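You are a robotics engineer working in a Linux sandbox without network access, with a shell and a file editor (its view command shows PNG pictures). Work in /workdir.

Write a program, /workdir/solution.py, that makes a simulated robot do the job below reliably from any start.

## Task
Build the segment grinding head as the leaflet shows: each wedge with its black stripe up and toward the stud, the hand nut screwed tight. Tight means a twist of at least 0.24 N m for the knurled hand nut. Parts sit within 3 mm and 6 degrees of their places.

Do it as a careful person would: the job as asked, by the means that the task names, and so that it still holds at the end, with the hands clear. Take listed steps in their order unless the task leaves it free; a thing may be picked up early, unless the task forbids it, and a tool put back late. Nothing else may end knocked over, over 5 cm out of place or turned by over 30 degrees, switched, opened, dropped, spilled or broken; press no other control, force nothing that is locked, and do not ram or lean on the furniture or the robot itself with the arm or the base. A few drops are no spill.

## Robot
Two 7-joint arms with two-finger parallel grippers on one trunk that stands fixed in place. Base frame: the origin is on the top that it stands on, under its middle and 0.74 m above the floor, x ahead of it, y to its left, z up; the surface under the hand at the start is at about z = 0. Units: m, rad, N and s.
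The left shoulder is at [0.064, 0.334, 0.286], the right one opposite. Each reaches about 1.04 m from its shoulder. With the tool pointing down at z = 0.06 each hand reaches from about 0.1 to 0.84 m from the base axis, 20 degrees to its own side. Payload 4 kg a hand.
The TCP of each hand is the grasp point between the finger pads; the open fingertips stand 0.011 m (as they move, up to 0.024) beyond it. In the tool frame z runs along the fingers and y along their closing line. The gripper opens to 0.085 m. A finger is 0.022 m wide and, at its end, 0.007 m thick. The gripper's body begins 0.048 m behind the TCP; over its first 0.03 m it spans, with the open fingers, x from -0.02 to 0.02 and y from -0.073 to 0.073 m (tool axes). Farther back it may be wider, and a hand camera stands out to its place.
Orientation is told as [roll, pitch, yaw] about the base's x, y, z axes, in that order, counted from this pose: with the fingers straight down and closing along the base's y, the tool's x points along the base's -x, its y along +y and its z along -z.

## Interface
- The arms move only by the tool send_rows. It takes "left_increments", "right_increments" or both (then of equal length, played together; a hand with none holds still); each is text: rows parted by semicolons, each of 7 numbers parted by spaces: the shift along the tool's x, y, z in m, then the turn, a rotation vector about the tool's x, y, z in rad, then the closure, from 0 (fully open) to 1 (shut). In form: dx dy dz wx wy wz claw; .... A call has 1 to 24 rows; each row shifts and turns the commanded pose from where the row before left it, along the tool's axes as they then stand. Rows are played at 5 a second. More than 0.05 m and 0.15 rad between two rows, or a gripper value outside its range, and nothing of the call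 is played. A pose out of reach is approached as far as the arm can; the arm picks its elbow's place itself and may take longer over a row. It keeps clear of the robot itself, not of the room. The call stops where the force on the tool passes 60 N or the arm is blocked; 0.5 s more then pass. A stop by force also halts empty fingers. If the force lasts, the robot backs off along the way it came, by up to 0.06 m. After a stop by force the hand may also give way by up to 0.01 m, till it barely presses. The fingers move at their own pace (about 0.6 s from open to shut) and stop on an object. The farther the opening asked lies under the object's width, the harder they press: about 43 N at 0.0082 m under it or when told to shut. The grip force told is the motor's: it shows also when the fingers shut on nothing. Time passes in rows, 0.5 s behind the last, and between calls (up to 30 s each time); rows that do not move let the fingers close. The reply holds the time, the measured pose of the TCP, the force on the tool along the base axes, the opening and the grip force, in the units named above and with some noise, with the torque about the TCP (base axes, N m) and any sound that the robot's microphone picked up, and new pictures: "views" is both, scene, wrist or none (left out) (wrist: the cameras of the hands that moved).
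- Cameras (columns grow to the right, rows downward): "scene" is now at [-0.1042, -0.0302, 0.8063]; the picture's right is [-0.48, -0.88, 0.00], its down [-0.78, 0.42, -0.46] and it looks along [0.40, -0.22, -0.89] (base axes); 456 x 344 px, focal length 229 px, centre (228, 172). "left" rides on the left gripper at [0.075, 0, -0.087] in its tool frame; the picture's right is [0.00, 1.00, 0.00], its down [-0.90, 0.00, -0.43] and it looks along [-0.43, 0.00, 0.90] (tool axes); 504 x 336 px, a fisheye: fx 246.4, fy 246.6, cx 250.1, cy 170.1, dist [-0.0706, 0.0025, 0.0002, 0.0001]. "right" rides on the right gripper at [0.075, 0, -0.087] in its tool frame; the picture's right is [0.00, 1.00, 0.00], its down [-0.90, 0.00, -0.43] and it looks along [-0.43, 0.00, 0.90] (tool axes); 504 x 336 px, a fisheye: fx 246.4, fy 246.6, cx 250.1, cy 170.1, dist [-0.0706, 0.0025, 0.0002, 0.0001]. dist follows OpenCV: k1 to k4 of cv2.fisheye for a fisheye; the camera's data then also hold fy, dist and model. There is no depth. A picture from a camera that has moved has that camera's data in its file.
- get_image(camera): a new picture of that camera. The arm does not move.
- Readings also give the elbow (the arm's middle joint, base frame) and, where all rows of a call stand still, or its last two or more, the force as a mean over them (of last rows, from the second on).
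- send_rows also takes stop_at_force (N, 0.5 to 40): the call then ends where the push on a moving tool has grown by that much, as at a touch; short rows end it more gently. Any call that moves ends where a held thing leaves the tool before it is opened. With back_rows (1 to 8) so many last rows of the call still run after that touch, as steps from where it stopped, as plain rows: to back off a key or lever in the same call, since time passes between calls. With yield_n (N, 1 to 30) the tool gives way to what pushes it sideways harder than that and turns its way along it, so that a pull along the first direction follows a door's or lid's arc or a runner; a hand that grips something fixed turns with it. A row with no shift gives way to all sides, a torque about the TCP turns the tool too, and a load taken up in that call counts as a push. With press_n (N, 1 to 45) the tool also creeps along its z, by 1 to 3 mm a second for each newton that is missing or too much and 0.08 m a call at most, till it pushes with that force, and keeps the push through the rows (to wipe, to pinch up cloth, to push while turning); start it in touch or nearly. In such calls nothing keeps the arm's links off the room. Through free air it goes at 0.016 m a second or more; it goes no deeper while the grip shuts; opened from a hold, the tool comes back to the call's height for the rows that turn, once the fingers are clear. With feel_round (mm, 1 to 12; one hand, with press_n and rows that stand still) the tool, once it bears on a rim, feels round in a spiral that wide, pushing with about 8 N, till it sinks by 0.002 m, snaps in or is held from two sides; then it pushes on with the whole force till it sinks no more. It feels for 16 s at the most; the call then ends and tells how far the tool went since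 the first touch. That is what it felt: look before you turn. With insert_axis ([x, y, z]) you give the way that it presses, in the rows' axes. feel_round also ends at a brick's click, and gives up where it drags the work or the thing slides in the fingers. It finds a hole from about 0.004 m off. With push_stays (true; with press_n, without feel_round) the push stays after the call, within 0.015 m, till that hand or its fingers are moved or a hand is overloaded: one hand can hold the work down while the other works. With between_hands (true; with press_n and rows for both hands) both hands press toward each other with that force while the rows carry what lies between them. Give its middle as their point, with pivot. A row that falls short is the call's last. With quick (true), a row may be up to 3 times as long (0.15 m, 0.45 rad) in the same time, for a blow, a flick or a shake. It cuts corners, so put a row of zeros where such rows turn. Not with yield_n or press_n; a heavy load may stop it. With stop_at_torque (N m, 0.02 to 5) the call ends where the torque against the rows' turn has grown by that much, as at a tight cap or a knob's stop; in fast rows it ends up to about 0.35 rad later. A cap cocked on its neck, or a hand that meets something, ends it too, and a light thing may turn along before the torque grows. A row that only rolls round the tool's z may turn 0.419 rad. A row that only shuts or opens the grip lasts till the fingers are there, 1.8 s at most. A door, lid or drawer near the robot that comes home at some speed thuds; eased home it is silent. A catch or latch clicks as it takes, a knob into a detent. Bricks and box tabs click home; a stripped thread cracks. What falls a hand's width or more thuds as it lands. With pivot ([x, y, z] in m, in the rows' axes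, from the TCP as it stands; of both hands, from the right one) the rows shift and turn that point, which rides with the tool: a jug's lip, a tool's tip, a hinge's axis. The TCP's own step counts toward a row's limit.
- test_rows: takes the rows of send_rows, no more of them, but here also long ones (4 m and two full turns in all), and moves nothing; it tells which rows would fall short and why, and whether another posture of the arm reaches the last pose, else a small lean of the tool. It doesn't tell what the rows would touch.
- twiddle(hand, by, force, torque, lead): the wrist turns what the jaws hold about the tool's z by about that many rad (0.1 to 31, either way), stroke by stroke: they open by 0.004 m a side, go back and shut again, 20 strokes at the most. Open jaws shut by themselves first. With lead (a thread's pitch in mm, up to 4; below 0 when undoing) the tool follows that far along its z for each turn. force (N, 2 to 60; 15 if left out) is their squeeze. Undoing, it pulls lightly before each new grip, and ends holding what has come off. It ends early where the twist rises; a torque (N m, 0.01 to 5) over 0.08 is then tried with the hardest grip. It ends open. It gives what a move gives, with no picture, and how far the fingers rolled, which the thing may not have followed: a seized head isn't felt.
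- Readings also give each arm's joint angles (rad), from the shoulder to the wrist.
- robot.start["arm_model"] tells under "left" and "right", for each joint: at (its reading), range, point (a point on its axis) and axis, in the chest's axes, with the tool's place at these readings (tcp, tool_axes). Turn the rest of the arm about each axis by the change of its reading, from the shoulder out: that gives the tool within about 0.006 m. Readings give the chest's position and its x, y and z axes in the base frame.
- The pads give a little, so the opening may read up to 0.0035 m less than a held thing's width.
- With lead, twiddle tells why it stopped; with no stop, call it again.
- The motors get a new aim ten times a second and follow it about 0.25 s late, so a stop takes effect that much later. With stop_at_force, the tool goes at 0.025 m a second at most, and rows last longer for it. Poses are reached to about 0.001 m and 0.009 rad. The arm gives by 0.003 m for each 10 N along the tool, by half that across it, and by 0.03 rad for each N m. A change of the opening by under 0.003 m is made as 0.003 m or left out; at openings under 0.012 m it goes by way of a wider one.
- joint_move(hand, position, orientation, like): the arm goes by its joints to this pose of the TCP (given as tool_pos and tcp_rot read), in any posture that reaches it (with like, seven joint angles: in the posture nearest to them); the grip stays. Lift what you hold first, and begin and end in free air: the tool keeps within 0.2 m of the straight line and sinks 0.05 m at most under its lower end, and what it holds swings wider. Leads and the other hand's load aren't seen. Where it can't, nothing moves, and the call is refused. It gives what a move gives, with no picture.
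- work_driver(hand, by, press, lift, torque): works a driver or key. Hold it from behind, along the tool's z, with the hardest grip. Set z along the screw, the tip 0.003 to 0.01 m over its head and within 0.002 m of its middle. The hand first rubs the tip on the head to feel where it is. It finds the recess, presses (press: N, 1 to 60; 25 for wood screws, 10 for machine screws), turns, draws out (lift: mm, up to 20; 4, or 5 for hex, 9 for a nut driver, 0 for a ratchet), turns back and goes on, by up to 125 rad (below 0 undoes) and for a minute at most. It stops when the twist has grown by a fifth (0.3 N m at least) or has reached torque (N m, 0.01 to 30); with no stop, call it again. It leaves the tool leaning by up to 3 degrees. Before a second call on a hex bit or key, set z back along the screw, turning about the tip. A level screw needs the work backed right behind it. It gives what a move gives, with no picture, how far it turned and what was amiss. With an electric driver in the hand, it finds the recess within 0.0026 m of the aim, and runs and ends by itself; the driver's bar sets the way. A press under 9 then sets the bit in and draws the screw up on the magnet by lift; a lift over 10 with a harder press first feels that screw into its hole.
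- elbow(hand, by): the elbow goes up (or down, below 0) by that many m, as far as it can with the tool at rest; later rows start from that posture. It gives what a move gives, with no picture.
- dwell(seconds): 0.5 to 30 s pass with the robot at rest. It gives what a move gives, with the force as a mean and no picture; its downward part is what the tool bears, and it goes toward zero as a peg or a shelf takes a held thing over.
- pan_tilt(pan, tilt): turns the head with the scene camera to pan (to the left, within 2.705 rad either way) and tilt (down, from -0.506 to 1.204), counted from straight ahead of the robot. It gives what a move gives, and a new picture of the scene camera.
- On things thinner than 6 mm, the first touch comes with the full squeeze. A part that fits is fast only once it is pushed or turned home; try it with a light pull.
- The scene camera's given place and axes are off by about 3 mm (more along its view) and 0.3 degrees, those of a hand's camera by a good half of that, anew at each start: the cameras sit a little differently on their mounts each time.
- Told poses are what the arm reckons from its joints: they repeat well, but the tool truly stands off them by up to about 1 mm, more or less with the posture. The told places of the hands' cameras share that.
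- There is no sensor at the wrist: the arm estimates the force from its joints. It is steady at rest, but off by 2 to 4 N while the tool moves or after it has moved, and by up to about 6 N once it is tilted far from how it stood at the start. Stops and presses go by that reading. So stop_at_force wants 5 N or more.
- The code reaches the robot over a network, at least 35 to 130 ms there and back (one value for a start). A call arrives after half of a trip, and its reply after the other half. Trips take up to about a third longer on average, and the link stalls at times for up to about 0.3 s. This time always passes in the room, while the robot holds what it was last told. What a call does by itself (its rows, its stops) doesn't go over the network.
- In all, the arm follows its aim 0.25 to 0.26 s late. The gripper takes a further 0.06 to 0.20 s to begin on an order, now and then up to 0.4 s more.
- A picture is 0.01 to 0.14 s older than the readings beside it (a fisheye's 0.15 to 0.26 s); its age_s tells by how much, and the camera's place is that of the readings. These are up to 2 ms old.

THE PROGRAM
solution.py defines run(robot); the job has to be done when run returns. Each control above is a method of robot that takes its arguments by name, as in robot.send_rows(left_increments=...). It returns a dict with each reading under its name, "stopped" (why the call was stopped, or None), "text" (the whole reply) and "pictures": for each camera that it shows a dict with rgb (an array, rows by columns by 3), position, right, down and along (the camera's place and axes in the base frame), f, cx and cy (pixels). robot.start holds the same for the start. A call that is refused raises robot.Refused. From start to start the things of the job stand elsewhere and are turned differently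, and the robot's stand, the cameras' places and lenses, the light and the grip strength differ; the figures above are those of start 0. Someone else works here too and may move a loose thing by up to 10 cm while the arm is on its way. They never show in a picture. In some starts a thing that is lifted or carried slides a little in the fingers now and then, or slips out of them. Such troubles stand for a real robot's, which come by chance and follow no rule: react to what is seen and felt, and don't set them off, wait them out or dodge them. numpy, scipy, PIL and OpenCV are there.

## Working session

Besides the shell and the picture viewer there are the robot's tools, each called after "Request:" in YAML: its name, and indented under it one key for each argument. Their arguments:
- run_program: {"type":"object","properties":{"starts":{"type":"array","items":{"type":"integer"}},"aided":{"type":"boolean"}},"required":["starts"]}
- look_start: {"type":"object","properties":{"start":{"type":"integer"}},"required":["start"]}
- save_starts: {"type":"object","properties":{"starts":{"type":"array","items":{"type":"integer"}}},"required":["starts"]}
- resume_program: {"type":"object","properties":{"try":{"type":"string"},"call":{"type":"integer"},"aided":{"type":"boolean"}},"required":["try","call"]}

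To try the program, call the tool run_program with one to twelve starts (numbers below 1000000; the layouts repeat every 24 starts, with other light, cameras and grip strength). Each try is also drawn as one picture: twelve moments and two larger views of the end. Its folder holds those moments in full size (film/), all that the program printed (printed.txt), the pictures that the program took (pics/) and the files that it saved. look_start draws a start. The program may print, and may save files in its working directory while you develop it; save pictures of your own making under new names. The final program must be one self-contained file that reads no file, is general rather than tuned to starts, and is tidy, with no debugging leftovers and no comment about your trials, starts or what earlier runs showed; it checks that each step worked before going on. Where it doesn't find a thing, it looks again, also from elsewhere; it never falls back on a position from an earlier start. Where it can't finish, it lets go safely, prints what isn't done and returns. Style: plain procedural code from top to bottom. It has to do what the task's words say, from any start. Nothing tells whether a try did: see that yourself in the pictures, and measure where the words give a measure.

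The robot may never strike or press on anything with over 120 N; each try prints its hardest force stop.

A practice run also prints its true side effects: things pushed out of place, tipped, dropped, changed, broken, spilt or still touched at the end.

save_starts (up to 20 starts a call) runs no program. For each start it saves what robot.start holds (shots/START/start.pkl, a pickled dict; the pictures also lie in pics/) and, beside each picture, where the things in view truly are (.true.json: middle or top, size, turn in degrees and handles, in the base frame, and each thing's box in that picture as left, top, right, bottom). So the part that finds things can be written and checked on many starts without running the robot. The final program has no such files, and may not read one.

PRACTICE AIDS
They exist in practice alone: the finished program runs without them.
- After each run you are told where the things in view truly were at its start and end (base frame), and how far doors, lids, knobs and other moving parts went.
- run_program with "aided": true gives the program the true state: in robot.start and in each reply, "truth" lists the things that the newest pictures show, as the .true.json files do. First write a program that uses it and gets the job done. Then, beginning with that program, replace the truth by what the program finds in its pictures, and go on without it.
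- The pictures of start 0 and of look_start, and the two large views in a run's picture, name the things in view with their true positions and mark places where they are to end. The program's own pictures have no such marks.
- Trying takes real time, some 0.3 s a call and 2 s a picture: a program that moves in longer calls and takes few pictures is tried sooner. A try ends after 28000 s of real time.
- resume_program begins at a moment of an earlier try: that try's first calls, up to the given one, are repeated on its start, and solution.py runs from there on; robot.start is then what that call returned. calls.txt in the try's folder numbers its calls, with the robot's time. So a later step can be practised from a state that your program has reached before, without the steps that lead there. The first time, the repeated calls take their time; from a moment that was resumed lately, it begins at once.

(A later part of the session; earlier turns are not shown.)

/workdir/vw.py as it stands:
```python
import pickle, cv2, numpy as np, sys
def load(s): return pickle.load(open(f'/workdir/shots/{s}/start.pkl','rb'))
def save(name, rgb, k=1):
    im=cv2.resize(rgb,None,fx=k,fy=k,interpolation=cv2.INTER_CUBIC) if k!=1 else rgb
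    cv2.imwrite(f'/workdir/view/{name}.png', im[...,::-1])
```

```bash
cd /workdir; python3 -c "
from vw import *
import json
ims=[load(s)['pictures']['scene']['rgb'] for s in range(12,24)]
save('all',np.vstack([np.hstack(ims[i*4:i*4+4]) for i in range(3)]))
for s in range(24):
    d=load(s)
    print('==',s,d['left_tool_pos'],d['right_tool_pos'],d['head pan, tilt'],d['left_joint angles'],d['right_joint angles'])
    T={}
    for c in ['scene','left','right']:
        for t in json.load(open(f'shots/{s}/pics/000_{c}.true.json'))['things']:
            T[(t['name'],tuple(t['centre']))]=t
    names=sorted(set(k[0] for k in T))
    for n in names:
        print('  ',n, ' '.join('(%.3f,%.3f,%.3f|%d,%d)'%(*t['centre'],t['yaw'],t['tilt']) for k,t in T.items() if k[0]==n), set(tuple(t['size']) for k,t in T.items() if k[0]==n))
" > layouts.txt; head -c 14000 layouts.txt
```

```text
== 0 [0.4555, -0.0621, 0.3679] [0.0619, -0.6763, 0.3603] [-0.497, 1.094] [0.817, 0.627, 0.098, 0.782, -0.058, 1.737, 2.393] [-1.496, 0.079, 0.08, 1.606, -0.007, 1.457, -1.566]
   brass wedge (0.252,-0.768,0.020|-113,0) (0.154,-0.606,0.020|155,0) (0.153,-0.471,0.020|179,0) (0.174,-0.522,0.020|8,0) (0.355,-0.482,0.020|165,0) (0.242,-0.480,0.020|64,0) {(0.016, 0.03, 0.04)}
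   clamp disc (0.443,0.004,0.013|-32,0) {(0.115, 0.115, 0.026)}
   drive pin (0.242,-0.604,0.029|177,0) (0.302,-0.607,0.029|177,0) {(0.01, 0.01, 0.045)}
   grinding segment (0.011,-0.172,0.043|40,0) (0.534,-0.137,0.043|90,0) (0.151,-0.375,0.043|122,0) (0.117,-0.267,0.043|5,0) (0.414,-0.451,0.043|137,0) (0.259,-0.255,0.043|-73,0) {(0.018, 0.05, 0.085)}
   nylon sleeve (0.372,-0.701,0.007|148,0) {(0.028, 0.028, 0.013)}
== 1 [0.4551, -0.0671, 0.3982] [0.1685, -0.6625, 0.3859] [-0.527, 0.939] [0.764, 0.665, -0.065, 0.614, 0.042, 1.862, 2.339] [-0.902, 0.079, 0.396, 1.527, -0.031, 1.541, -1.843]
   brass wedge (0.210,-0.400,0.020|161,0) (0.367,-0.739,0.020|1,0) (0.159,-0.601,0.020|-120,0) (0.498,-0.592,0.020|-148,0) (0.325,-0.751,0.020|-73,0) (0.178,-0.509,0.020|-34,0) {(0.016, 0.03, 0.04)}
   clamp disc (0.223,-0.078,0.013|75,0) {(0.115, 0.115, 0.026)}
   drive pin (0.275,-0.652,0.029|180,0) (0.335,-0.652,0.029|180,0) {(0.01, 0.01, 0.045)}
   grinding segment (0.152,-0.310,0.043|-150,0) (0.471,-0.473,0.043|-103,0) (0.226,-0.317,0.043|-73,0) (0.486,-0.432,0.043|89,0) (0.439,-0.312,0.043|75,0) (0.297,-0.299,0.043|55,0) {(0.018, 0.05, 0.085)}
   nylon sleeve (0.431,-0.520,0.011|150,22) {(0.028, 0.028, 0.013)}
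== 2 [0.4002, 0.4826, 0.3687] [0.4995, -0.3357, 0.2447] [0.574, 1.187] [0.106, 0.148, 0.637, 1.524, -0.089, 1.499, -2.609] [0.749, 0.585, 1.23, 1.641, -0.567, 1.325, -2.569]
   brass wedge (0.437,-0.109,0.020|21,0) (0.264,-0.139,0.020|-85,0) (0.271,0.067,0.020|122,0) (0.363,-0.149,0.020|141,0) (0.100,0.015,0.020|168,0) (0.125,-0.135,0.020|37,0) {(0.016, 0.03, 0.04)}
   clamp disc (0.347,0.520,0.013|14,0) {(0.115, 0.115, 0.026)}
   drive pin (0.175,-0.052,0.029|-180,0) (0.235,-0.052,0.029|-180,0) {(0.01, 0.01, 0.045)}
   grinding segment (0.044,0.130,0.043|128,0) (0.050,0.466,0.043|-19,0) (0.076,0.185,0.043|-71,0) (0.248,0.294,0.043|76,0) (0.125,0.278,0.043|-172,0) (0.377,0.237,0.043|3,0) {(0.018, 0.05, 0.085)}
   nylon sleeve (0.136,0.104,0.007|92,0) {(0.028, 0.028, 0.013)}
== 3 [0.4588, -0.0303, 0.3656] [0.2062, -0.782, 0.3083] [-0.733, 0.995] [0.775, 0.562, 0.096, 0.902, -0.051, 1.679, 2.442] [-0.963, 0.415, 0.464, 1.358, -0.187, 1.407, -1.717]
   brass wedge (0.473,-0.756,0.020|63,0) (0.477,-0.473,0.020|-83,0) (0.135,-0.413,0.020|94,0) (0.306,-0.713,0.020|-81,0) (0.122,-0.665,0.020|146,0) (0.268,-0.802,0.020|-29,0) {(0.016, 0.03, 0.04)}
   clamp disc (0.426,-0.037,0.013|-101,0) {(0.115, 0.115, 0.026)}
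   drive pin (0.253,-0.626,0.029|177,0) (0.313,-0.629,0.029|177,0) {(0.01, 0.01, 0.045)}
   grinding segment (0.238,-0.328,0.043|-47,0) (0.296,-0.225,0.049|0,0) (0.458,-0.154,0.043|83,0) (0.458,-0.306,0.043|-122,0) (0.156,-0.204,0.043|-145,0) (0.334,-0.293,0.043|61,0) {(0.018, 0.05, 0.085)}
   nylon sleeve (0.485,-0.393,0.007|-4,0) {(0.028, 0.028, 0.013)}
== 4 [0.4595, -0.0021, 0.383] [0.1707, -0.6622, 0.3463] [-0.536, 0.955] [0.62, 0.524, -0.148, 0.918, 0.075, 1.703, 2.402] [-0.974, 0.091, 0.312, 1.641, -0.028, 1.417, -1.855]
   brass wedge (0.178,-0.480,0.020|-144,0) (0.461,-0.631,0.020|5,0) (0.102,-0.602,0.020|112,0) (0.436,-0.714,0.020|4,0) (0.495,-0.536,0.020|-107,0) (0.471,-0.363,0.020|143,0) {(0.016, 0.03, 0.04)}
   clamp disc (0.459,-0.079,0.013|-178,0) {(0.115, 0.115, 0.026)}
   drive pin (0.252,-0.618,0.029|176,0) (0.311,-0.623,0.029|176,0) {(0.01, 0.01, 0.045)}
   grinding segment (0.163,-0.354,0.043|-121,0) (0.190,-0.415,0.043|-87,0) (0.154,-0.187,0.043|150,0) (0.232,-0.123,0.043|-178,0) (0.376,-0.297,0.043|143,0) (0.263,-0.311,0.043|138,0) {(0.018, 0.05, 0.085)}
   nylon sleeve (0.377,-0.774,0.007|-41,0) {(0.028, 0.028, 0.013)}
== 5 [0.3608, 0.4998, 0.3672] [0.3694, 0.0688, 0.3305] [0.279, 1.121] [-0.157, 0.072, 0.394, 1.595, -0.028, 1.482, -2.585] [0.909, 0.471, 0.002, 1.164, -0.002, 1.506, 2.234]
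   brass wedge (0.237,0.306,0.020|-49,0) (0.124,0.255,0.020|164,0) (0.461,0.076,0.020|70,0) (0.063,-0.083,0.020|-37,0) (0.279,-0.036,0.020|80,0) (0.009,-0.202,0.020|104,0) {(0.016, 0.03, 0.04)}
   clamp disc (0.637,0.241,0.013|-122,0) {(0.115, 0.115, 0.026)}
   drive pin (0.106,-0.044,0.029|135,0) (0.148,-0.086,0.029|135,0) {(0.01, 0.01, 0.045)}
   grinding segment (0.516,0.277,0.043|40,0) (0.586,0.366,0.043|148,0) (0.292,0.395,0.043|-97,0) (0.161,0.349,0.043|-122,0) (0.487,0.185,0.049|-45,0) (0.408,0.008,0.043|-31,0) {(0.018, 0.05, 0.085)}
   nylon sleeve (0.295,-0.112,0.025|-107,0) {(0.028, 0.028, 0.013)}
== 6 [0.3439, 0.3058, 0.3525] [0.377, 0.0104, 0.3382] [0.182, 1.155] [1.726, -0.438, 1.133, 1.801, 0.396, 1.538, 2.499] [0.827, 0.368, 0.016, 1.302, -0.007, 1.47, 2.325]
   brass wedge (0.113,-0.216,0.020|-112,0) (0.357,-0.231,0.020|3,0) (0.114,0.026,0.020|37,0) (0.137,-0.310,0.020|-64,0) (0.374,0.106,0.020|-53,0) (0.394,0.177,0.020|29,0) {(0.016, 0.03, 0.04)}
   clamp disc (0.164,0.455,0.013|-160,0) {(0.115, 0.115, 0.026)}
   drive pin (0.204,-0.162,0.029|-175,0) (0.263,-0.157,0.029|-175,0) {(0.01, 0.01, 0.045)}
   grinding segment (0.334,0.188,0.043|37,0) (0.262,0.194,0.043|49,0) (0.284,0.375,0.043|108,0) (0.009,0.217,0.043|-143,0) (0.383,0.402,0.043|93,0) (0.083,0.110,0.043|-97,0) {(0.018, 0.05, 0.085)}
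   nylon sleeve (0.081,-0.117,0.007|-113,0) {(0.028, 0.028, 0.013)}
== 7 [0.4589, -0.0295, 0.3982] [0.0623, -0.6762, 0.3535] [-0.679, 1.033] [0.75, 0.578, 0.047, 0.768, -0.026, 1.796, 2.426] [-1.478, 0.08, 0.099, 1.625, -0.009, 1.436, -1.562]
   brass wedge (0.089,-0.512,0.020|173,0) (0.107,-0.811,0.020|-60,0) (0.383,-0.792,0.020|89,0) (0.294,-0.818,0.020|-155,0) (0.136,-0.611,0.020|62,0) (0.228,-0.571,0.020|-67,0) {(0.016, 0.03, 0.04)}
   clamp disc (0.214,-0.109,0.013|-173,0) {(0.115, 0.115, 0.026)}
   drive pin (0.244,-0.697,0.029|178,0) (0.304,-0.699,0.029|178,0) {(0.01, 0.01, 0.045)}
   grinding segment (0.332,-0.362,0.043|25,0) (0.435,-0.459,0.043|-102,0) (0.171,-0.410,0.043|-35,0) (0.139,-0.311,0.043|-148,0) (0.276,-0.343,0.043|-38,0) (0.487,-0.209,0.043|16,0) {(0.018, 0.05, 0.085)}
   nylon sleeve (0.133,-0.728,0.007|-131,0) {(0.028, 0.028, 0.013)}
== 8 [0.4582, -0.0344, 0.3981] [0.2062, -0.7815, 0.2923] [-0.771, 1.007] [0.649, 0.6, -0.23, 0.747, 0.134, 1.805, 2.335] [-0.991, 0.421, 0.414, 1.395, -0.169, 1.36, -1.733]
   brass wedge (0.112,-0.719,0.020|76,0) (0.464,-0.766,0.020|-34,0) (0.125,-0.629,0.020|27,0) (0.293,-0.760,0.020|-174,0) (0.205,-0.573,0.020|-145,0) (0.488,-0.516,0.020|29,0) {(0.016, 0.03, 0.04)}
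   clamp disc (0.245,-0.083,0.013|-5,0) {(0.115, 0.115, 0.026)}
   drive pin (0.309,-0.672,0.029|-179,0) (0.369,-0.671,0.029|-179,0) {(0.01, 0.01, 0.045)}
   grinding segment (0.214,-0.484,0.043|-162,0) (0.321,-0.298,0.009|-32,90) (0.195,-0.281,0.043|-152,0) (0.418,-0.026,0.043|-153,0) (0.205,-0.396,0.043|155,0) (0.473,-0.304,0.043|61,0) {(0.018, 0.05, 0.085)}
   nylon sleeve (0.493,-0.453,0.007|-17,0) {(0.028, 0.028, 0.013)}
== 9 [0.4592, -0.0284, 0.3983] [0.0622, -0.6765, 0.3901] [-0.677, 0.937] [0.724, 0.578, -0.01, 0.77, 0.005, 1.794, 2.409] [-1.431, 0.073, 0.15, 1.517, -0.01, 1.552, -1.559]
   brass wedge (0.193,-0.241,0.020|-125,0) (0.132,-0.667,0.020|40,0) (0.196,-0.674,0.020|-133,0) (0.478,-0.518,0.020|75,0) (0.539,-0.681,0.020|72,0) (0.389,-0.750,0.020|-60,0) {(0.016, 0.03, 0.04)}
   clamp disc (0.450,-0.043,0.013|-133,0) {(0.115, 0.115, 0.026)}
   drive pin (0.246,-0.648,0.029|-180,0) (0.306,-0.648,0.029|-180,0) {(0.01, 0.01, 0.045)}
   grinding segment (0.508,-0.162,0.043|100,0) (0.138,-0.447,0.009|64,90) (0.213,-0.391,0.009|-133,90) (0.429,-0.287,0.043|89,0) (0.294,-0.148,0.043|-78,0) (0.483,-0.399,0.043|45,0) {(0.018, 0.05, 0.085)}
   nylon sleeve (0.463,-0.331,0.007|-163,0) {(0.028, 0.028, 0.013)}
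== 10 [0.4592, -0.0246, 0.3764] [0.0612, -0.6761, 0.3972] [-0.967, 0.974] [0.78, 0.555, 0.124, 0.881, -0.066, 1.709, 2.457] [-1.429, 0.073, 0.154, 1.494, -0.01, 1.578, -1.56]
   brass wedge (0.313,-0.773,0.020|85,0) (0.041,-0.584,0.020|-173,0) (0.077,-0.642,0.020|-108,0) (0.012,-0.813,0.020|126,0) (0.120,-0.548,0.020|-132,0) (0.144,-0.746,0.020|95,0) {(0.016, 0.03, 0.04)}
   clamp disc (0.194,-0.115,0.013|-22,0) {(0.115, 0.115, 0.026)}
   drive pin (0.232,-0.694,0.029|179,0) {(0.01, 0.01, 0.045)}
   grinding segment (0.348,-0.196,0.043|-87,0) (0.056,-0.452,0.043|-85,0) (0.320,-0.152,0.043|-97,0) (0.373,-0.455,0.043|-161,0) (0.314,-0.361,0.043|152,0) (0.379,-0.565,0.043|-109,0) {(0.018, 0.05, 0.085)}
   knurled hand nut (0.080,-0.732,0.010|15,0) {(0.036, 0.036, 0.02)}
   nylon sleeve (0.254,-0.782,0.007|12,0) {(0.028, 0.028, 0.013)}
== 11 [0.5378, -0.0776, 0.2965] [0.168, -0.6632, 0.3683] [-0.588, 0.864] [0.607, 0.878, -0.374, 0.569, 0.288, 1.724, 2.335] [-0.941, 0.082, 0.354, 1.58, -0.028, 1.484, -1.847]
   brass wedge (0.475,-0.463,0.020|-142,0) (0.207,-0.359,0.020|-76,0) (0.383,-0.724,0.020|35,0) (0.370,-0.665,0.020|-48,0) (0.440,-0.699,0.020|180,0) (0.300,-0.670,0.020|99,0) {(0.016, 0.03, 0.04)}
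   clamp disc (0.422,0.010,0.013|-133,0) {(0.115, 0.115, 0.026)}
   drive pin (0.275,-0.602,0.029|180,0) (0.335,-0.602,0.029|180,0) {(0.01, 0.01, 0.045)}
   grinding segment (0.178,-0.096,0.043|36,0) (0.465,-0.258,0.043|79,0) (0.483,-0.392,0.043|-37,0) (0.162,-0.220,0.043|6,0) (0.232,-0.306,0.043|-151,0) (0.569,-0.113,0.043|42,0) {(0.018, 0.05, 0.085)}
   nylon sleeve (0.456,-0.329,0.007|-175,0) {(0.028, 0.028, 0.013)}
== 12 [0.5414, -0.0521, 0.2937] [0.1701, -0.6623, 0.3102] [-0.627, 1.037] [0.691, 0.796, 0.065, 0.7, -0.045, 1.646, 2.491] [-0.911, 0.108, 0.389, 1.74, -0.044, 1.3, -1.834]
   brass wedge (0.167,-0.446,0.020|-167,0) (0.167,-0.689,0.020|-163,0) (0.281,-0.541,0.023|-159,59) (0.364,-0.716,0.020|-5,0) (0.220,-0.498,0.020|-148,0) (0.127,-0.530,0.020|-26,0) {(0.016, 0.03, 0.04)}
   clamp disc (0.218,-0.082,0.013|-81,0) {(0.115, 0.115, 0.026)}
   drive pin (0.285,-0.653,0.029|-179,0) (0.345,-0.652,0.029|-179,0) {(0.01, 0.01, 0.045)}
   grinding segment (0.155,-0.199,0.043|-118,0) (0.194,-0.344,0.043|-79,0) (0.408,-0.117,0.043|13,0) (0.171,-0.282,0.043|-160,0) (0.467,-0.319,0.043|-42,0) (0.365,-0.300,0.043|-29,0) {(0.018, 0.05, 0.085)}
   nylon sleeve (0.486,-0.692,0.007|134,0) {(0.028, 0.028, 0.013)}
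== 13 [0.4586, -0.0317, 0.3716] [0.0619, -0.6768, 0.3176] [-0.904, 0.979] [0.777, 0.567, 0.096, 0.876, -0.052, 1.702, 2.44] [-1.412, 0.098, 0.175, 1.723, -0.017, 1.323, -1.552]
   brass wedge (0.345,-0.354,0.020|-158,0) (0.448,-0.640,0.020|-158,0) (0.179,-0.486,0.020|143,0) (0.114,-0.654,0.020|72,0) (0.372,-0.799,0.020|-159,0) {(0.016, 0.03, 0.04)}
   clamp disc (0.090,-0.204,0.013|-94,0) {(0.115, 0.115, 0.026)}
   drive pin (0.225,-0.702,0.029|180,0) (0.285,-0.702,0.029|180,0) {(0.01, 0.01, 0.045)}
   grinding segment (0.514,-0.193,0.043|32,0) (0.122,-0.484,0.043|39,0) (0.179,-0.569,0.043|89,0) (0.189,-0.368,0.043|-48,0) (0.267,-0.176,0.043|109,0) (0.429,-0.473,0.043|169,0) {(0.018, 0.05, 0.085)}
   knurled hand nut (0.096,-0.840,0.010|32,0) {(0.036, 0.036, 0.02)}
   nylon sleeve (0.237,-0.741,0.007|-126,0) {(0.028, 0.028, 0.013)}
== 14 [0.4598, -0.0012, 0.3993] [0.0619, -0.6765, 0.3712] [-0.581, 0.895] [0.651, 0.524, -0.082, 0.862, 0.042, 1.754, 2.428] [-1.515, 0.077, 0.059, 1.573, -0.005, 1.492, -1.567]
   brass wedge (0.131,-0.523,0.020|162,0) (0.402,-0.591,0.005|65,83) (0.205,-0.510,0.020|3,0) (0.259,-0.824,0.020|-56,0) (0.338,-0.589,0.020|82,0) (0.484,-0.491,0.020|-62,0) {(0.016, 0.03, 0.04)}
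   clamp disc (0.438,-0.089,0.013|153,0) {(0.115, 0.115, 0.026)}
   drive pin (0.295,-0.707,0.029|171,0) (0.354,-0.716,0.029|171,0) {(0.01, 0.01, 0.045)}
   grinding segment (0.139,-0.261,0.043|-130,0) (0.183,-0.399,0.043|-49,0) (0.116,-0.418,0.043|87,0) (0.221,-0.456,0.043|-94,0) (0.478,-0.404,0.043|-29,0) (0.325,-0.350,0.043|-51,0) {(0.018, 0.05, 0.085)}
   nylon sleeve (0.234,-0.725,0.007|-179,0) {(0.028, 0.028, 0.013)}
== 15 [0.4346, 0.5195, 0.3799] [0.376, 0.0078, 0.308] [0.262, 1.136] [0.017, 0.278, 0.686, 1.349, -0.175, 1.574, -2.492] [0.813, 0.375, -0.003, 1.388, 0.002, 1.379, 2.325]
   brass wedge (0.103,-0.225,0.020|-47,0) (0.422,0.233,0.020|-15,0) (0.307,-0.264,0.020|-155,0) (0.089,0.243,0.020|24,0) (0.179,0.242,0.020|-177,0) (0.338,0.250,0.020|116,0) {(0.016, 0.03, 0.04)}
   clamp disc (0.375,0.477,0.013|-82,0) {(0.115, 0.115, 0.026)}
   drive pin (0.125,-0.126,0.029|-179,0) (0.185,-0.125,0.029|-179,0) {(0.01, 0.01, 0.045)}
   grinding segment (0.263,0.244,0.043|-104,0) (0.122,0.043,0.043|-86,0) (0.155,0.176,0.043|-15,0) (0.100,0.101,0.043|180,0) (0.422,0.134,0.043|-163,0) (0.134,0.426,0.043|91,0) {(0.018, 0.05, 0.085)}
   nylon sleeve (0.180,-0.211,0.007|68,0) {(0.028, 0.028, 0.013)}
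== 16 [0.4576, -0.0443, 0.3982] [0.0618, -0.6765, 0.3538] [-0.923, 0.955] [0.773, 0.609, 0.056, 0.714, -0.033, 1.819, 2.407] [-1.489, 0.08, 0.089, 1.625, -0.009, 1.436, -1.564]
   brass wedge (0.199,-0.442,0.020|115,0) (0.273,-0.813,0.020|-116,0) (0.338,-0.591,0.020|6,0) (0.163,-0.543,0.020|65,0) (0.455,-0.402,0.008|-81,90) (0.404,-0.814,0.020|44,0) {(0.016, 0.03, 0.04)}
   clamp disc (0.399,-0.159,0.013|177,0) {(0.115, 0.115, 0.026)}
   drive pin (0.274,-0.717,0.029|-178,0) (0.334,-0.715,0.029|-178,0) {(0.01, 0.01, 0.045)}
   grinding segment (0.220,-0.364,0.043|-166,0) (0.202,-0.495,0.043|98,0) (0.388,-0.346,0.043|98,0) (0.287,-0.167,0.043|9,0) (0.098,-0.410,0.043|-61,0) (0.482,-0.373,0.043|14,0) {(0.018, 0.05, 0.085)}
   nylon sleeve (0.461,-0.529,0.007|79,0) {(0.028, 0.028, 0.013)}
== 17 [0.3885, 0.5134, 0.3723] [0.3729, 0.0501, 0.3339] [0.279, 1.11] [0.099, 0.164, 0.745, 1.506, -0.112, 1.513, -2.496] [0.916, 0.438, 0.061, 1.208, -0.026, 1.497, 2.281]
   brass wedge (0.059,0.063,0.008|5,90) (0.100,0.257,0.020|-23,0) (0.211,-0.242,0.020|154,0) (0.298,0.275,0.020|113,0) (0.299,-0.142,0.020|-67,0) (0.230,-0.113,0.020|96,0) {(0.016, 0.03, 0.04)}
  
```

View /workdir/view/all.png

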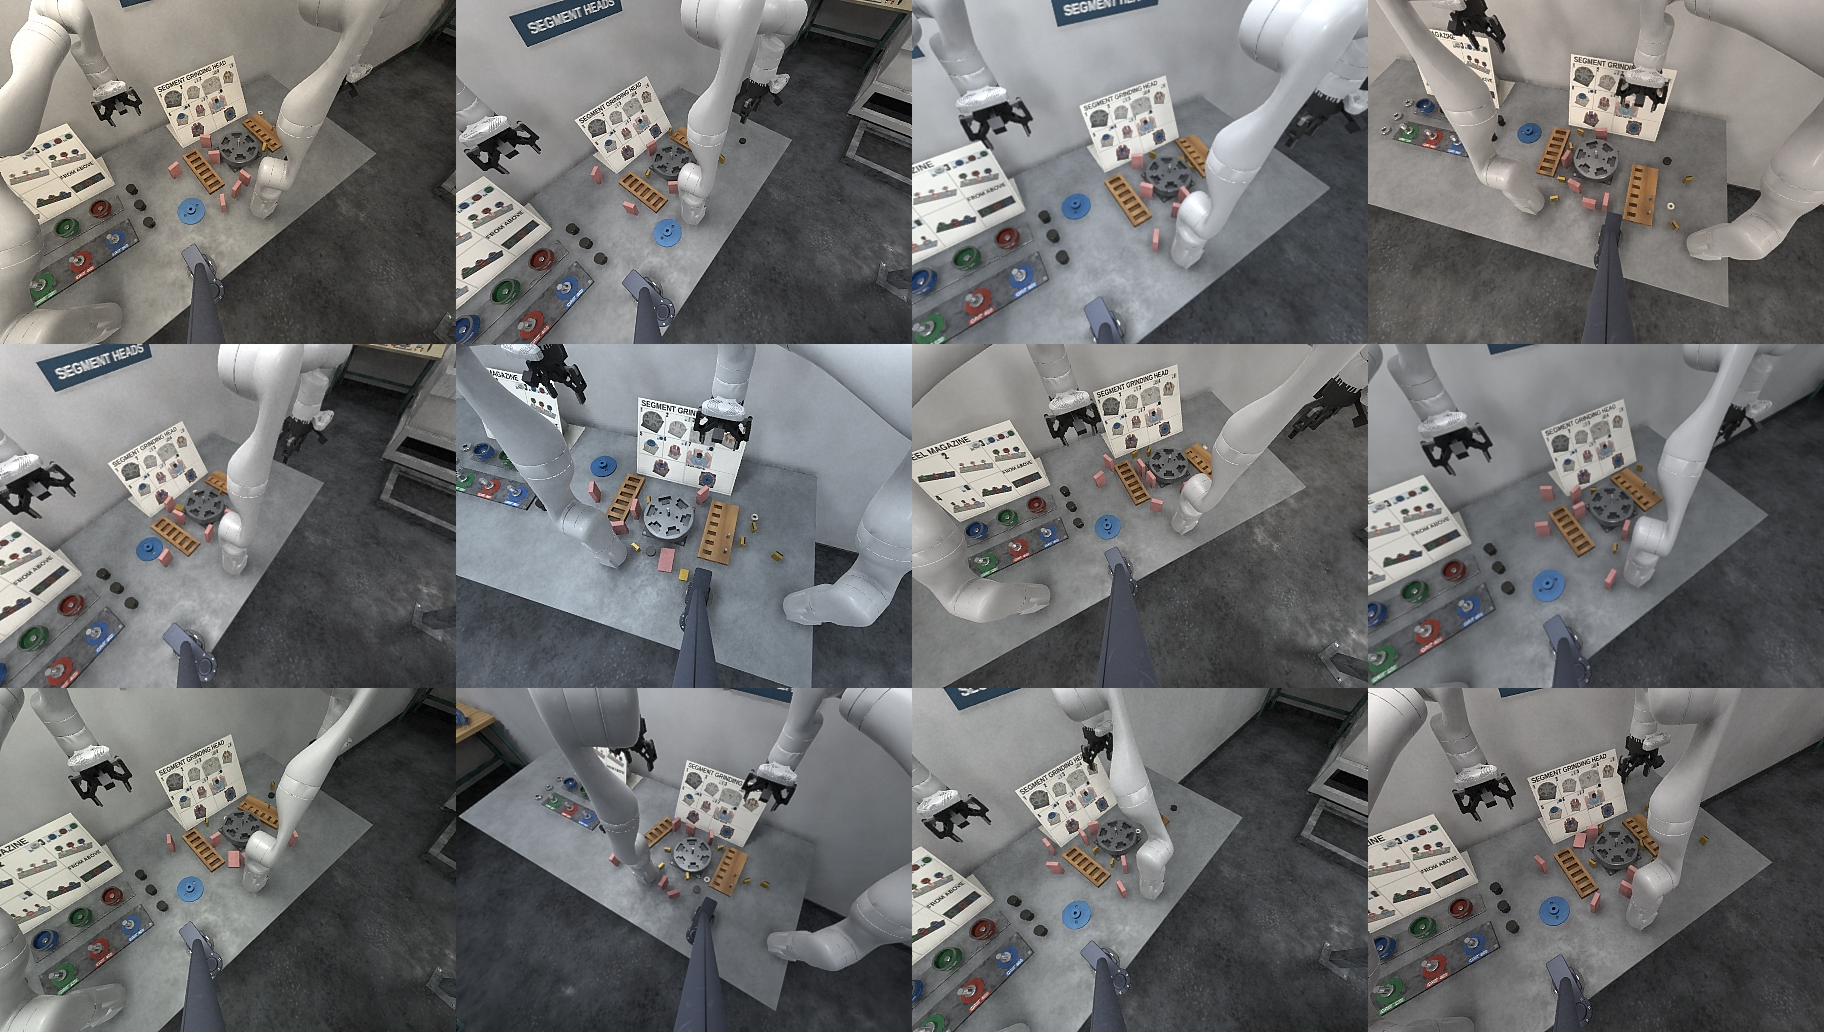

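```bash
cd /workdir; sed -n '/== 17/,$p' layouts.txt
```

```text
== 17 [0.3885, 0.5134, 0.3723] [0.3729, 0.0501, 0.3339] [0.279, 1.11] [0.099, 0.164, 0.745, 1.506, -0.112, 1.513, -2.496] [0.916, 0.438, 0.061, 1.208, -0.026, 1.497, 2.281]
   brass wedge (0.059,0.063,0.008|5,90) (0.100,0.257,0.020|-23,0) (0.211,-0.242,0.020|154,0) (0.298,0.275,0.020|113,0) (0.299,-0.142,0.020|-67,0) (0.230,-0.113,0.020|96,0) {(0.016, 0.03, 0.04)}
   clamp disc (0.423,0.543,0.013|49,0) {(0.115, 0.115, 0.026)}
   drive pin (0.176,-0.059,0.029|-180,0) (0.236,-0.058,0.029|-180,0) {(0.01, 0.01, 0.045)}
   grinding segment (0.092,0.137,0.009|154,90) (0.117,0.457,0.043|-52,0) (0.372,0.076,0.043|60,0) (0.150,0.337,0.043|-157,0) (0.240,0.306,0.043|98,0) (0.267,0.494,0.043|111,0) {(0.018, 0.05, 0.085)}
   nylon sleeve (0.352,-0.145,0.007|86,0) {(0.028, 0.028, 0.013)}
== 18 [0.369, -0.0712, 0.3568] [0.0617, -0.676, 0.375] [-0.482, 1.187] [0.714, 0.501, -0.37, 1.068, 0.175, 1.6, 2.105] [-1.51, 0.075, 0.066, 1.562, -0.005, 1.504, -1.567]
   brass wedge (0.472,-0.384,0.020|-140,0) (0.142,-0.627,0.020|170,0) (0.164,-0.763,0.020|174,0) (0.278,-0.861,0.020|-31,0) (0.493,-0.312,0.020|-169,0) (0.214,-0.507,0.015|-86,90) {(0.016, 0.03, 0.04)}
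   clamp disc (0.199,-0.028,0.013|169,0) {(0.115, 0.115, 0.026)}
   drive pin (0.204,-0.664,0.029|-170,0) (0.264,-0.654,0.029|-170,0) {(0.01, 0.01, 0.045)}
   grinding segment (0.485,-0.167,0.043|-71,0) (0.175,-0.261,0.043|135,0) (0.193,-0.433,0.043|-3,0) (0.386,-0.294,0.043|93,0) (0.305,-0.304,0.043|-84,0) (0.416,-0.090,0.043|-161,0) {(0.018, 0.05, 0.085)}
   nylon sleeve (0.363,-0.669,0.015|161,50) {(0.028, 0.028, 0.013)}
== 19 [0.4602, -0.0186, 0.3985] [0.2068, -0.7812, 0.3019] [-0.599, 0.97] [0.733, 0.555, 0.042, 0.808, -0.021, 1.777, 2.44] [-0.944, 0.424, 0.492, 1.374, -0.199, 1.393, -1.709]
   brass wedge (0.176,-0.321,0.020|48,0) (0.466,-0.417,0.020|149,0) (0.462,-0.689,0.020|-54,0) (0.314,-0.725,0.020|98,0) (0.173,-0.652,0.020|30,0) (0.176,-0.706,0.020|26,0) {(0.016, 0.03, 0.04)}
   clamp disc (0.203,-0.041,0.013|-86,0) {(0.115, 0.115, 0.026)}
   drive pin (0.298,-0.632,0.029|-178,0) (0.358,-0.629,0.029|-178,0) {(0.01, 0.01, 0.045)}
   grinding segment (0.084,-0.227,0.043|-156,0) (0.209,-0.395,0.043|-144,0) (0.556,-0.228,0.043|-34,0) (0.400,-0.128,0.043|152,0) (0.479,-0.329,0.043|-162,0) (0.394,-0.293,0.043|179,0) {(0.018, 0.05, 0.085)}
   nylon sleeve (0.255,-0.752,0.007|164,0) {(0.028, 0.028, 0.013)}
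== 20 [0.4551, -0.0675, 0.3803] [0.2049, -0.78, 0.244] [-0.698, 1.084] [0.744, 0.651, -0.119, 0.703, 0.073, 1.789, 2.32] [-1.351, 0.447, -0.133, 1.494, 0.061, 1.206, -1.934]
   brass wedge (0.153,-0.708,0.020|102,0) (0.413,-0.823,0.020|60,0) (0.243,-0.788,0.020|143,0) (0.319,-0.829,0.020|89,0) (0.444,-0.369,0.020|-128,0) (0.167,-0.398,0.020|92,0) {(0.016, 0.03, 0.04)}
   clamp disc (0.212,-0.100,0.013|-68,0) {(0.115, 0.115, 0.026)}
   drive pin (0.251,-0.699,0.029|-167,0) (0.309,-0.686,0.029|-167,0) {(0.01, 0.01, 0.045)}
   grinding segment (0.094,-0.615,0.043|63,0) (0.317,-0.328,0.043|179,0) (0.109,-0.432,0.043|157,0) (0.438,-0.157,0.043|-119,0) (0.197,-0.338,0.009|140,90) (0.143,-0.359,0.043|85,0) {(0.018, 0.05, 0.085)}
   nylon sleeve (0.407,-0.469,0.007|-147,0) {(0.028, 0.028, 0.013)}
== 21 [0.3178, 0.4409, 0.3942] [0.3761, 0.0044, 0.3659] [0.494, 1.134] [-1.765, -0.175, -1.1, 1.634, -0.155, 1.587, -2.473] [0.824, 0.354, 0.019, 1.232, -0.007, 1.555, 2.337]
   brass wedge (0.124,0.283,0.020|75,0) (0.216,0.303,0.020|17,0) (0.137,0.148,0.020|-60,0) (0.356,0.066,0.020|45,0) (0.277,-0.196,0.020|174,0) (0.252,-0.113,0.020|-138,0) {(0.016, 0.03, 0.04)}
   clamp disc (0.199,0.582,0.013|-95,0) {(0.115, 0.115, 0.026)}
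   drive pin (0.190,-0.056,0.029|180,0) (0.250,-0.056,0.029|180,0) {(0.01, 0.01, 0.045)}
   grinding segment (0.029,0.158,0.043|-133,0) (0.371,0.251,0.043|176,0) (0.051,0.225,0.043|90,0) (0.378,0.136,0.043|120,0) (0.045,0.497,0.043|-85,0) (0.366,0.334,0.043|75,0) {(0.018, 0.05, 0.085)}
   nylon sleeve (0.173,0.057,0.007|-174,0) {(0.028, 0.028, 0.013)}
== 22 [0.543, -0.015, 0.317] [0.4858, -0.5196, 0.3169] [-0.871, 1.042] [0.501, 0.752, -0.332, 0.749, 0.225, 1.667, 2.417] [0.061, 0.433, 0.763, 1.372, -0.298, 1.45, -2.452]
   brass wedge (0.263,-0.311,0.020|28,0) (0.202,-0.502,0.020|59,0) (0.125,-0.386,0.020|52,0) (0.518,-0.721,0.020|87,0) (0.198,-0.417,0.020|144,0) (0.370,-0.308,0.020|-3,0) {(0.016, 0.03, 0.04)}
   clamp disc (0.218,-0.049,0.013|139,0) {(0.115, 0.115, 0.026)}
   drive pin (0.260,-0.679,0.029|176,0) (0.320,-0.683,0.029|176,0) {(0.01, 0.01, 0.045)}
   grinding segment (0.539,-0.175,0.043|81,0) (0.428,-0.124,0.043|-53,0) (0.209,-0.330,0.043|-129,0) (0.462,-0.386,0.043|-32,0) (0.137,-0.237,0.043|-108,0) (0.459,-0.316,0.043|-105,0) {(0.018, 0.05, 0.085)}
   nylon sleeve (0.302,-0.532,0.007|-146,0) {(0.028, 0.028, 0.013)}
== 23 [0.4575, -0.0472, 0.363] [0.3877, -0.512, 0.3386] [-0.565, 0.979] [0.813, 0.593, 0.131, 0.859, -0.073, 1.693, 2.428] [-0.024, 0.162, 0.583, 1.602, -0.089, 1.405, -2.525]
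   brass wedge (0.202,-0.529,0.020|-83,0) (0.342,-0.305,0.020|107,0) (0.484,-0.728,0.020|22,0) (0.490,-0.445,0.020|37,0) (0.176,-0.803,0.020|94,0) (0.309,-0.543,0.020|63,0) {(0.016, 0.03, 0.04)}
   clamp disc (0.249,-0.074,0.013|173,0) {(0.115, 0.115, 0.026)}
   drive pin (0.275,-0.652,0.029|180,0) (0.335,-0.652,0.029|180,0) {(0.01, 0.01, 0.045)}
   grinding segment (0.176,-0.213,0.043|33,0) (0.439,-0.116,0.043|-77,0) (0.489,-0.327,0.009|139,90) (0.160,-0.343,0.043|114,0) (0.198,-0.406,0.043|106,0) (0.473,-0.384,0.043|-29,0) {(0.018, 0.05, 0.085)}
   nylon sleeve (0.215,-0.594,0.007|-33,0) {(0.028, 0.028, 0.013)}
```

```bash
cd /workdir; cat > geo.py <<'E'
import numpy as np, cv2, pickle
from scipy.spatial.transform import Rotation as Rot
def project(pic, P):
    P=np.asarray(P,float); d=P-np.asarray(pic['position'])
    x=d@np.asarray(pic['right']); y=d@np.asarray(pic['down']); z=d@np.asarray(pic['along'])
    if pic.get('model')=='fisheye':
        r=np.hypot(x,y)+1e-12; th=np.arctan2(r,z); k=pic['dist']; t2=th*th
        td=th*(1+t2*(k[0]+t2*(k[1]+t2*(k[2]+t2*k[3]))))
        return np.stack([pic['cx']+pic['f']*td*x/r, pic['cy']+pic['fy']*td*y/r],-1)
    z=np.maximum(z,1e-6)
    return np.stack([pic['cx']+pic['f']*x/z, pic['cy']+pic['f']*y/z],-1)
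def rays(pic, uv):
    uv=np.asarray(uv,float)
    x=(uv[...,0]-pic['cx'])/pic['f']; y=(uv[...,1]-pic['cy'])/pic.get('fy',pic['f'])
    if pic.get('model')=='fisheye':
        td=np.hypot(x,y)+1e-12; th=td.copy(); k=pic['dist']
        for _ in range(12):
            t2=th*th; th=td/(1+t2*(k[0]+t2*(k[1]+t2*(k[2]+t2*k[3]))))
        s=np.sin(th)/td; x,y,z=x*s,y*s,np.cos(th)
    else:
        n=np.sqrt(x*x+y*y+1); x,y,z=x/n,y/n,1/n
    return x[...,None]*np.asarray(pic['right'])+y[...,None]*np.asarray(pic['down'])+z[...,None]*np.asarray(pic['along'])
def onplane(pic,uv,z):
    d=rays(pic,uv); p=np.asarray(pic['position'])
    return p+d*((z-p[2])/d[...,2])[...,None]
def ortho(pic,c,half,res,z):
    "top view: up = +x, left = +y"
    hx,hy=(half,half) if np.isscalar(half) else half
    xs=c[0]+np.arange(hx,-hx,-res); ys=c[1]+np.arange(hy,-hy,-res)
    X,Y=np.meshgrid(xs,ys,indexing='ij')
    uv=project(pic,np.stack([X,Y,np.full_like(X,z)],-1)).astype(np.float32)
    return cv2.remap(pic['rgb'],uv[...,0],uv[...,1],cv2.INTER_CUBIC)
E
python3 -c "
from vw import *; from geo import *
d=load(6); p=d['pictures']['scene']
save('a',p['rgb'][40:260,150:380],5)
print(onplane(p,[[190,139],[295,143],[232,165]],0))
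p=d['pictures']['right']
save('b',p['rgb'],3)
"
```

```text
[[ 0.3756946   0.27314752  0.        ]
 [ 0.44012497 -0.19592227  0.        ]
 [ 0.28126469  0.06342805  0.        ]]
```

View /workdir/view/b.png

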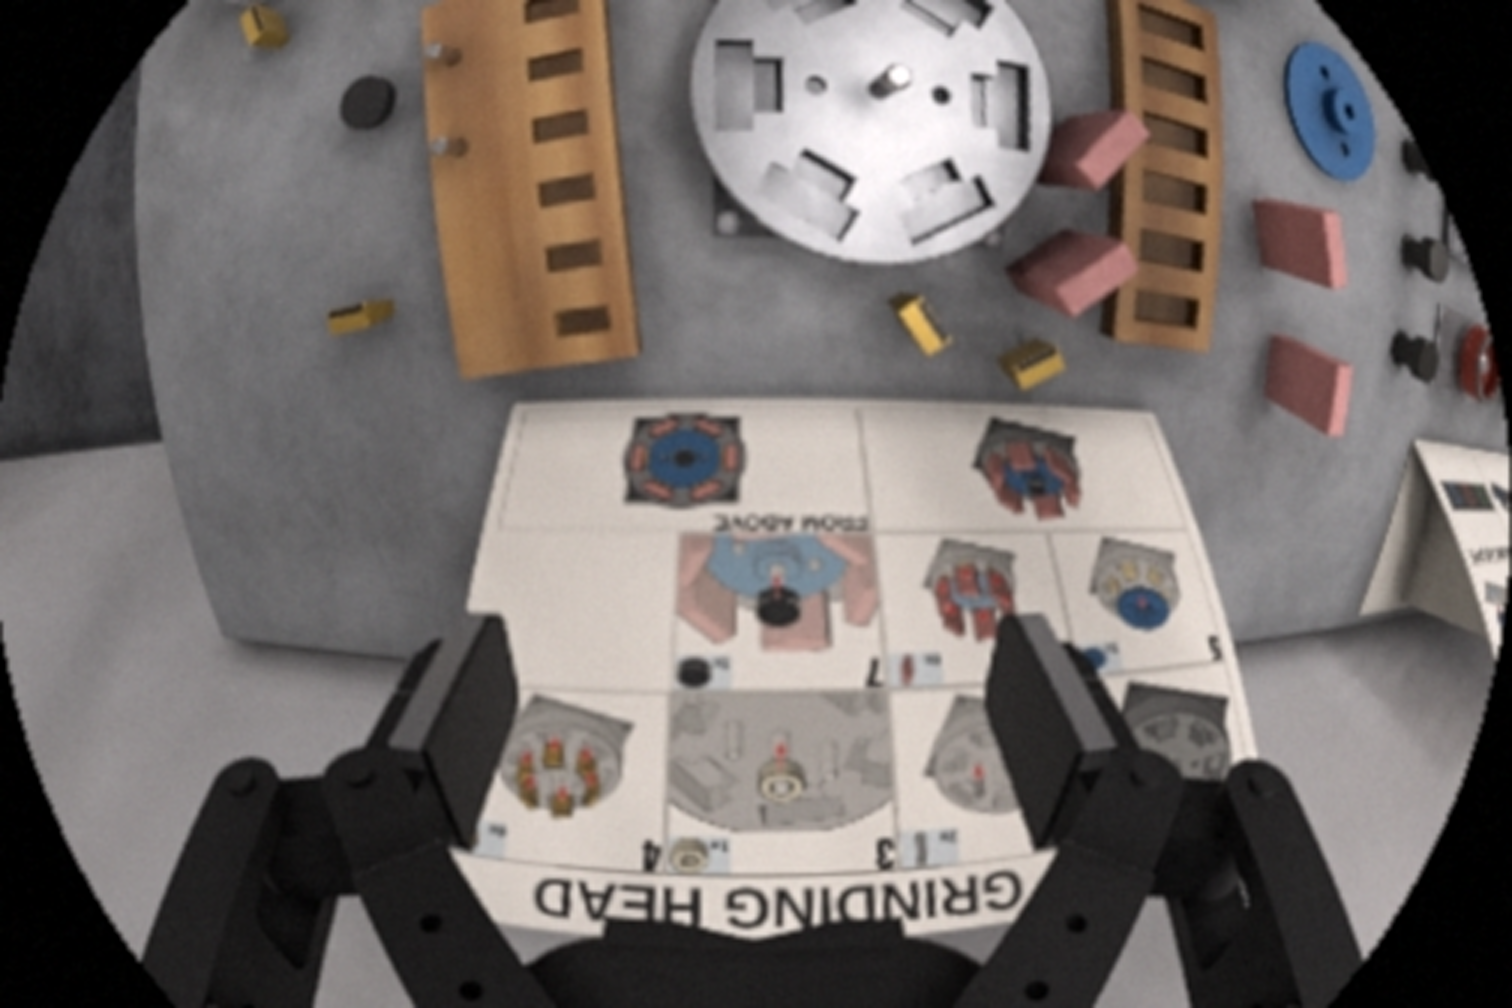

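```bash
cd /workdir; python3 -c "
from vw import *; from geo import *
d=load(6); p=d['pictures']['right']; s=d['pictures']['scene']
print(onplane(p,[[171,134],[384,137],[75,212],[420,213]],0))
print(onplane(p,[[291,29]],0.04))
# leaflet top corners from the scene camera, intersect with y of the bottom corners
for uv in [[190,57],[302,70]]:
    for z in [.2,.25,.3]: print(uv,z,onplane(s,[uv],z))
"
cat > lib.py <<'E'
import numpy as np, cv2, pickle, time
from scipy.spatial.transform import Rotation as Rot
R0=np.diag([-1.,1.,-1.])
def rot(rpy): return Rot.from_euler('xyz',rpy).as_matrix()@R0
def rpy(R): return Rot.from_matrix(R@R0.T).as_euler('xyz')
S={}
def pose(h): return np.array(S['r'][h+'_tool_pos']), rot(S['r'][h+'_tcp_rot'])
def rows_to(p,R,p1,R1,claw,step=0.04,turn=0.14,n=None):
    rv=Rot.from_matrix(R.T@R1).as_rotvec()
    if n is None: n=int(max(1,np.ceil(np.linalg.norm(p1-p)/step),np.ceil(np.linalg.norm(rv)/turn)))
    rows=[];dR=Rot.from_rotvec(rv/n).as_matrix();Rc=R
    for i in range(n):
        rows.append([*(Rc.T@(p1-p)/n),*(rv/n),claw]); Rc=Rc@dR
    return rows
def txt(rows): return '; '.join(' '.join('%.5f'%v for v in r) for r in rows)
def go(robot,h,p1,R1,claw=0,views='none',step=0.04,**kw):
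    p,R=pose(h); rows=rows_to(p,R,np.array(p1,float),R1,claw,step)
    for i in range(0,len(rows),24):
        last=i+24>=len(rows)
        S['r']=robot.send_rows(**{h+'_increments':txt(rows[i:i+24])},views=views if last else 'none',**kw)
        if S['r']['stopped']: print('STOP',S['r']['stopped']); break
    return S['r']
def lookpose(cam,target,rollup):
    "tool pose that puts the camera at cam, looking at target, picture's down toward rollup"
    a=np.array(target,float)-cam; a/=np.linalg.norm(a)
    d=np.array(rollup,float); d-=a*(d@a); d/=np.linalg.norm(d); r=np.cross(d,a)
    at=np.array([-0.429,0,0.9033]); dt=np.array([-0.9033,0,-0.429]); rt=np.array([0,1.,0])
    R=np.stack([r,d,a],1)@np.stack([rt,dt,at],1).T
    R=Rot.from_matrix(R).as_matrix()
    return np.array(cam)-R@np.array([0.075,0,-0.087]),R
E
cat > solution.py <<'E'
import sys; sys.path.insert(0,'/workdir')
from lib import *
def run(robot):
    S['r']=robot.start; out=[]
    h='right'
    def shot(p,R,claw=0):
        t=time.time()
        r=go(robot,h,p,R,claw)
        r=robot.get_image(camera=h); out.append(r['pictures'][h]); print(r['text'][:300], time.time()-t)
    # leaflet
    for y in (0.14,0.04,-0.06):
        shot([0.40,y,0.27],rot([0,-0.75,0]))
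    for y in (-0.06,0.04,0.14):
        shot([0.40,y,0.20],rot([0,-0.75,0]))
    shot([0.33,0.05,0.2],rot([0,0,0]))
    shot([0.33,0.05,0.15],rot([0,0.43,0]))
    shot([0.33,-0.2,0.15],rot([0,0.,0]))
    shot([0.35,-0.23,0.07],rot([0,0.,0]))
    shot([0.35,-0.23,0.07],rot([0,0.,1.0]))
    shot([0.35,-0.23,0.07],rot([0,0.,-1.0]))
    shot([0.35,-0.23,0.15],rot([0,0.,0]))
    pickle.dump(out,open('ex1.pkl','wb'))
E
```

```text
[[ 0.42827832 -0.13675875  0.        ]
 [ 0.43054577  0.28604594  0.        ]
 [ 0.62943152 -0.47488014  0.        ]
 [ 0.63752141  0.47708563  0.        ]]
[[0.24461813 0.07495641 0.04      ]]
[190, 57] 0.2 [[0.64764375 0.30947627 0.2       ]]
[190, 57] 0.25 [[0.58544925 0.28468156 0.25      ]]
[190, 57] 0.3 [[0.52325474 0.25988685 0.3       ]]
[302, 70] 0.2 [[ 0.65551236 -0.15424909  0.2       ]]
[302, 70] 0.25 [[ 0.59266486 -0.14056037  0.25      ]]
[302, 70] 0.3 [[ 0.52981736 -0.12687165  0.3       ]]
```

```bash
cd /workdir; cat > solution.py <<'E'
import sys; sys.path.insert(0,'/workdir')
from lib import *
def run(robot):
    S['r']=robot.start; out=[]
    h='right'
    def shot(p,R,claw=0):
        t=time.time()
        r=go(robot,h,p,R,claw)
        r=robot.get_image(camera=h); out.append(r['pictures'][h]); print(S['r'][h+'_tool_pos'],S['r']['clock'],r['clock'], time.time()-t)
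    n=np.array([-.84,0,.54]); u=np.array([.54,0,.84])
    for s,ys in ((0.27,(-0.06,0.03,0.12,0.2)),(0.17,(0.2,0.12,0.03,-0.06))):
        for y in ys: shot(np.array([0.43,y,0])+s*u+0.05*n,rot([0,-0.56,0]))
    shot([0.33,0.07,0.2],rot([0,0,0]))
    shot([0.30,0.07,0.13],rot([0,0.0,0]))
    shot([0.22,0.07,0.15],rot([0,0.43,0]))
    shot([0.33,-0.2,0.2],rot([0,0.,0]))
    shot([0.38,-0.23,0.07],rot([0,0.,0]))
    shot([0.357,-0.23,0.07],rot([0,0.,1.0]))
    shot([0.357,-0.23,0.07],rot([0,0.,-1.0]))
    shot([0.28,-0.2,0.09],rot([0,0.,0]))
    pickle.dump(out,open('ex1.pkl','wb'))
E
```

```text
(no output)
```

Request:
run_program:
  starts: [6]
  aided: true

```text
start 6: the program crashed; ended at 2 s after 2 calls; force stops 0; side effects: none; picture: runs/004_start6/film.png
truly, at the start (base frame, m): grinding segment middle [0.334, 0.188, 0.043], turned 37.0 degrees; brass wedge middle [0.113, -0.216, 0.02], turned -112.0 degrees; grinding segment middle [0.262, 0.194, 0.043], turned 49.0 degrees; brass wedge middle [0.357, -0.231, 0.02], turned 3.0 degrees; grinding segment middle [0.284, 0.375, 0.043], turned 108.0 degrees; brass wedge middle [0.114, 0.026, 0.02], turned 37.0 degrees; grinding segment middle [0.009, 0.217, 0.043], turned -143.0 degrees; brass wedge middle [0.137, -0.31, 0.02], turned -64.0 degrees; grinding segment middle [0.383, 0.402, 0.043], turned 93.0 degrees; brass wedge middle [0.374, 0.106, 0.02], turned -53.0 degrees; grinding segment middle [0.083, 0.11, 0.043], turned -97.0 degrees; brass wedge middle [0.394, 0.177, 0.02], turned 29.0 degrees; drive pin middle [0.204, -0.162, 0.029], turned -175.0 degrees; drive pin middle [0.263, -0.157, 0.029], turned -175.0 degrees; nylon sleeve middle [0.081, -0.117, 0.007],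 turned -113.0 degrees; clamp disc middle [0.164, 0.455, 0.013], turned -160.0 degrees
truly, at the end (base frame, m): grinding segment middle [0.334, 0.188, 0.043], turned 37.0 degrees; brass wedge middle [0.113, -0.216, 0.02], turned -112.0 degrees; grinding segment middle [0.262, 0.194, 0.043], turned 49.0 degrees; brass wedge middle [0.357, -0.231, 0.02], turned 3.0 degrees; grinding segment middle [0.284, 0.375, 0.043], turned 108.0 degrees; brass wedge middle [0.114, 0.026, 0.02], turned 37.0 degrees; grinding segment middle [0.009, 0.217, 0.043], turned -143.0 degrees; brass wedge middle [0.137, -0.31, 0.02], turned -64.0 degrees; grinding segment middle [0.383, 0.402, 0.043], turned 93.0 degrees; brass wedge middle [0.374, 0.106, 0.02], turned -53.0 degrees; grinding segment middle [0.083, 0.11, 0.043], turned -97.0 degrees; brass wedge middle [0.394, 0.177, 0.02], turned 29.0 degrees; drive pin middle [0.204, -0.162, 0.029], turned -175.0 degrees; drive pin middle [0.263, -0.157, 0.029], turned -175.0 degrees; nylon sleeve middle [0.081, -0.117, 0.007], turned -113.0 degrees; clamp disc middle [0.164, 0.455, 0.013], turned -160.0 degrees
Traceback (most recent call last):
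  File "solution.py", line 12, in run
    for y in ys: shot(np.array([0.43,y,0])+s*u+0.05*n,rot([0,-0.56,0]))
                 ~~~~^^^^^^^^^^^^^^^^^^^^^^^^^^^^^^^^^^^^^^^^^^^^^^^^^^
  File "solution.py", line 9, in shot
    r=robot.get_image(camera=h); out.append(r['pictures'][h]); print(S['r'][h+'_tool_pos'],S['r']['clock'],r['clock'], time.time()-t)
                                                                                                           ~^^^^^^^^^
KeyError: 'clock'
```

```bash
cd /workdir; sed -i "s/S\['r'\]\['clock'\],r\['clock'\], time.time()-t)/S['r']['clock'], time.time()-t, list(r.keys()))/" solution.py
```

```text
(no output)
```

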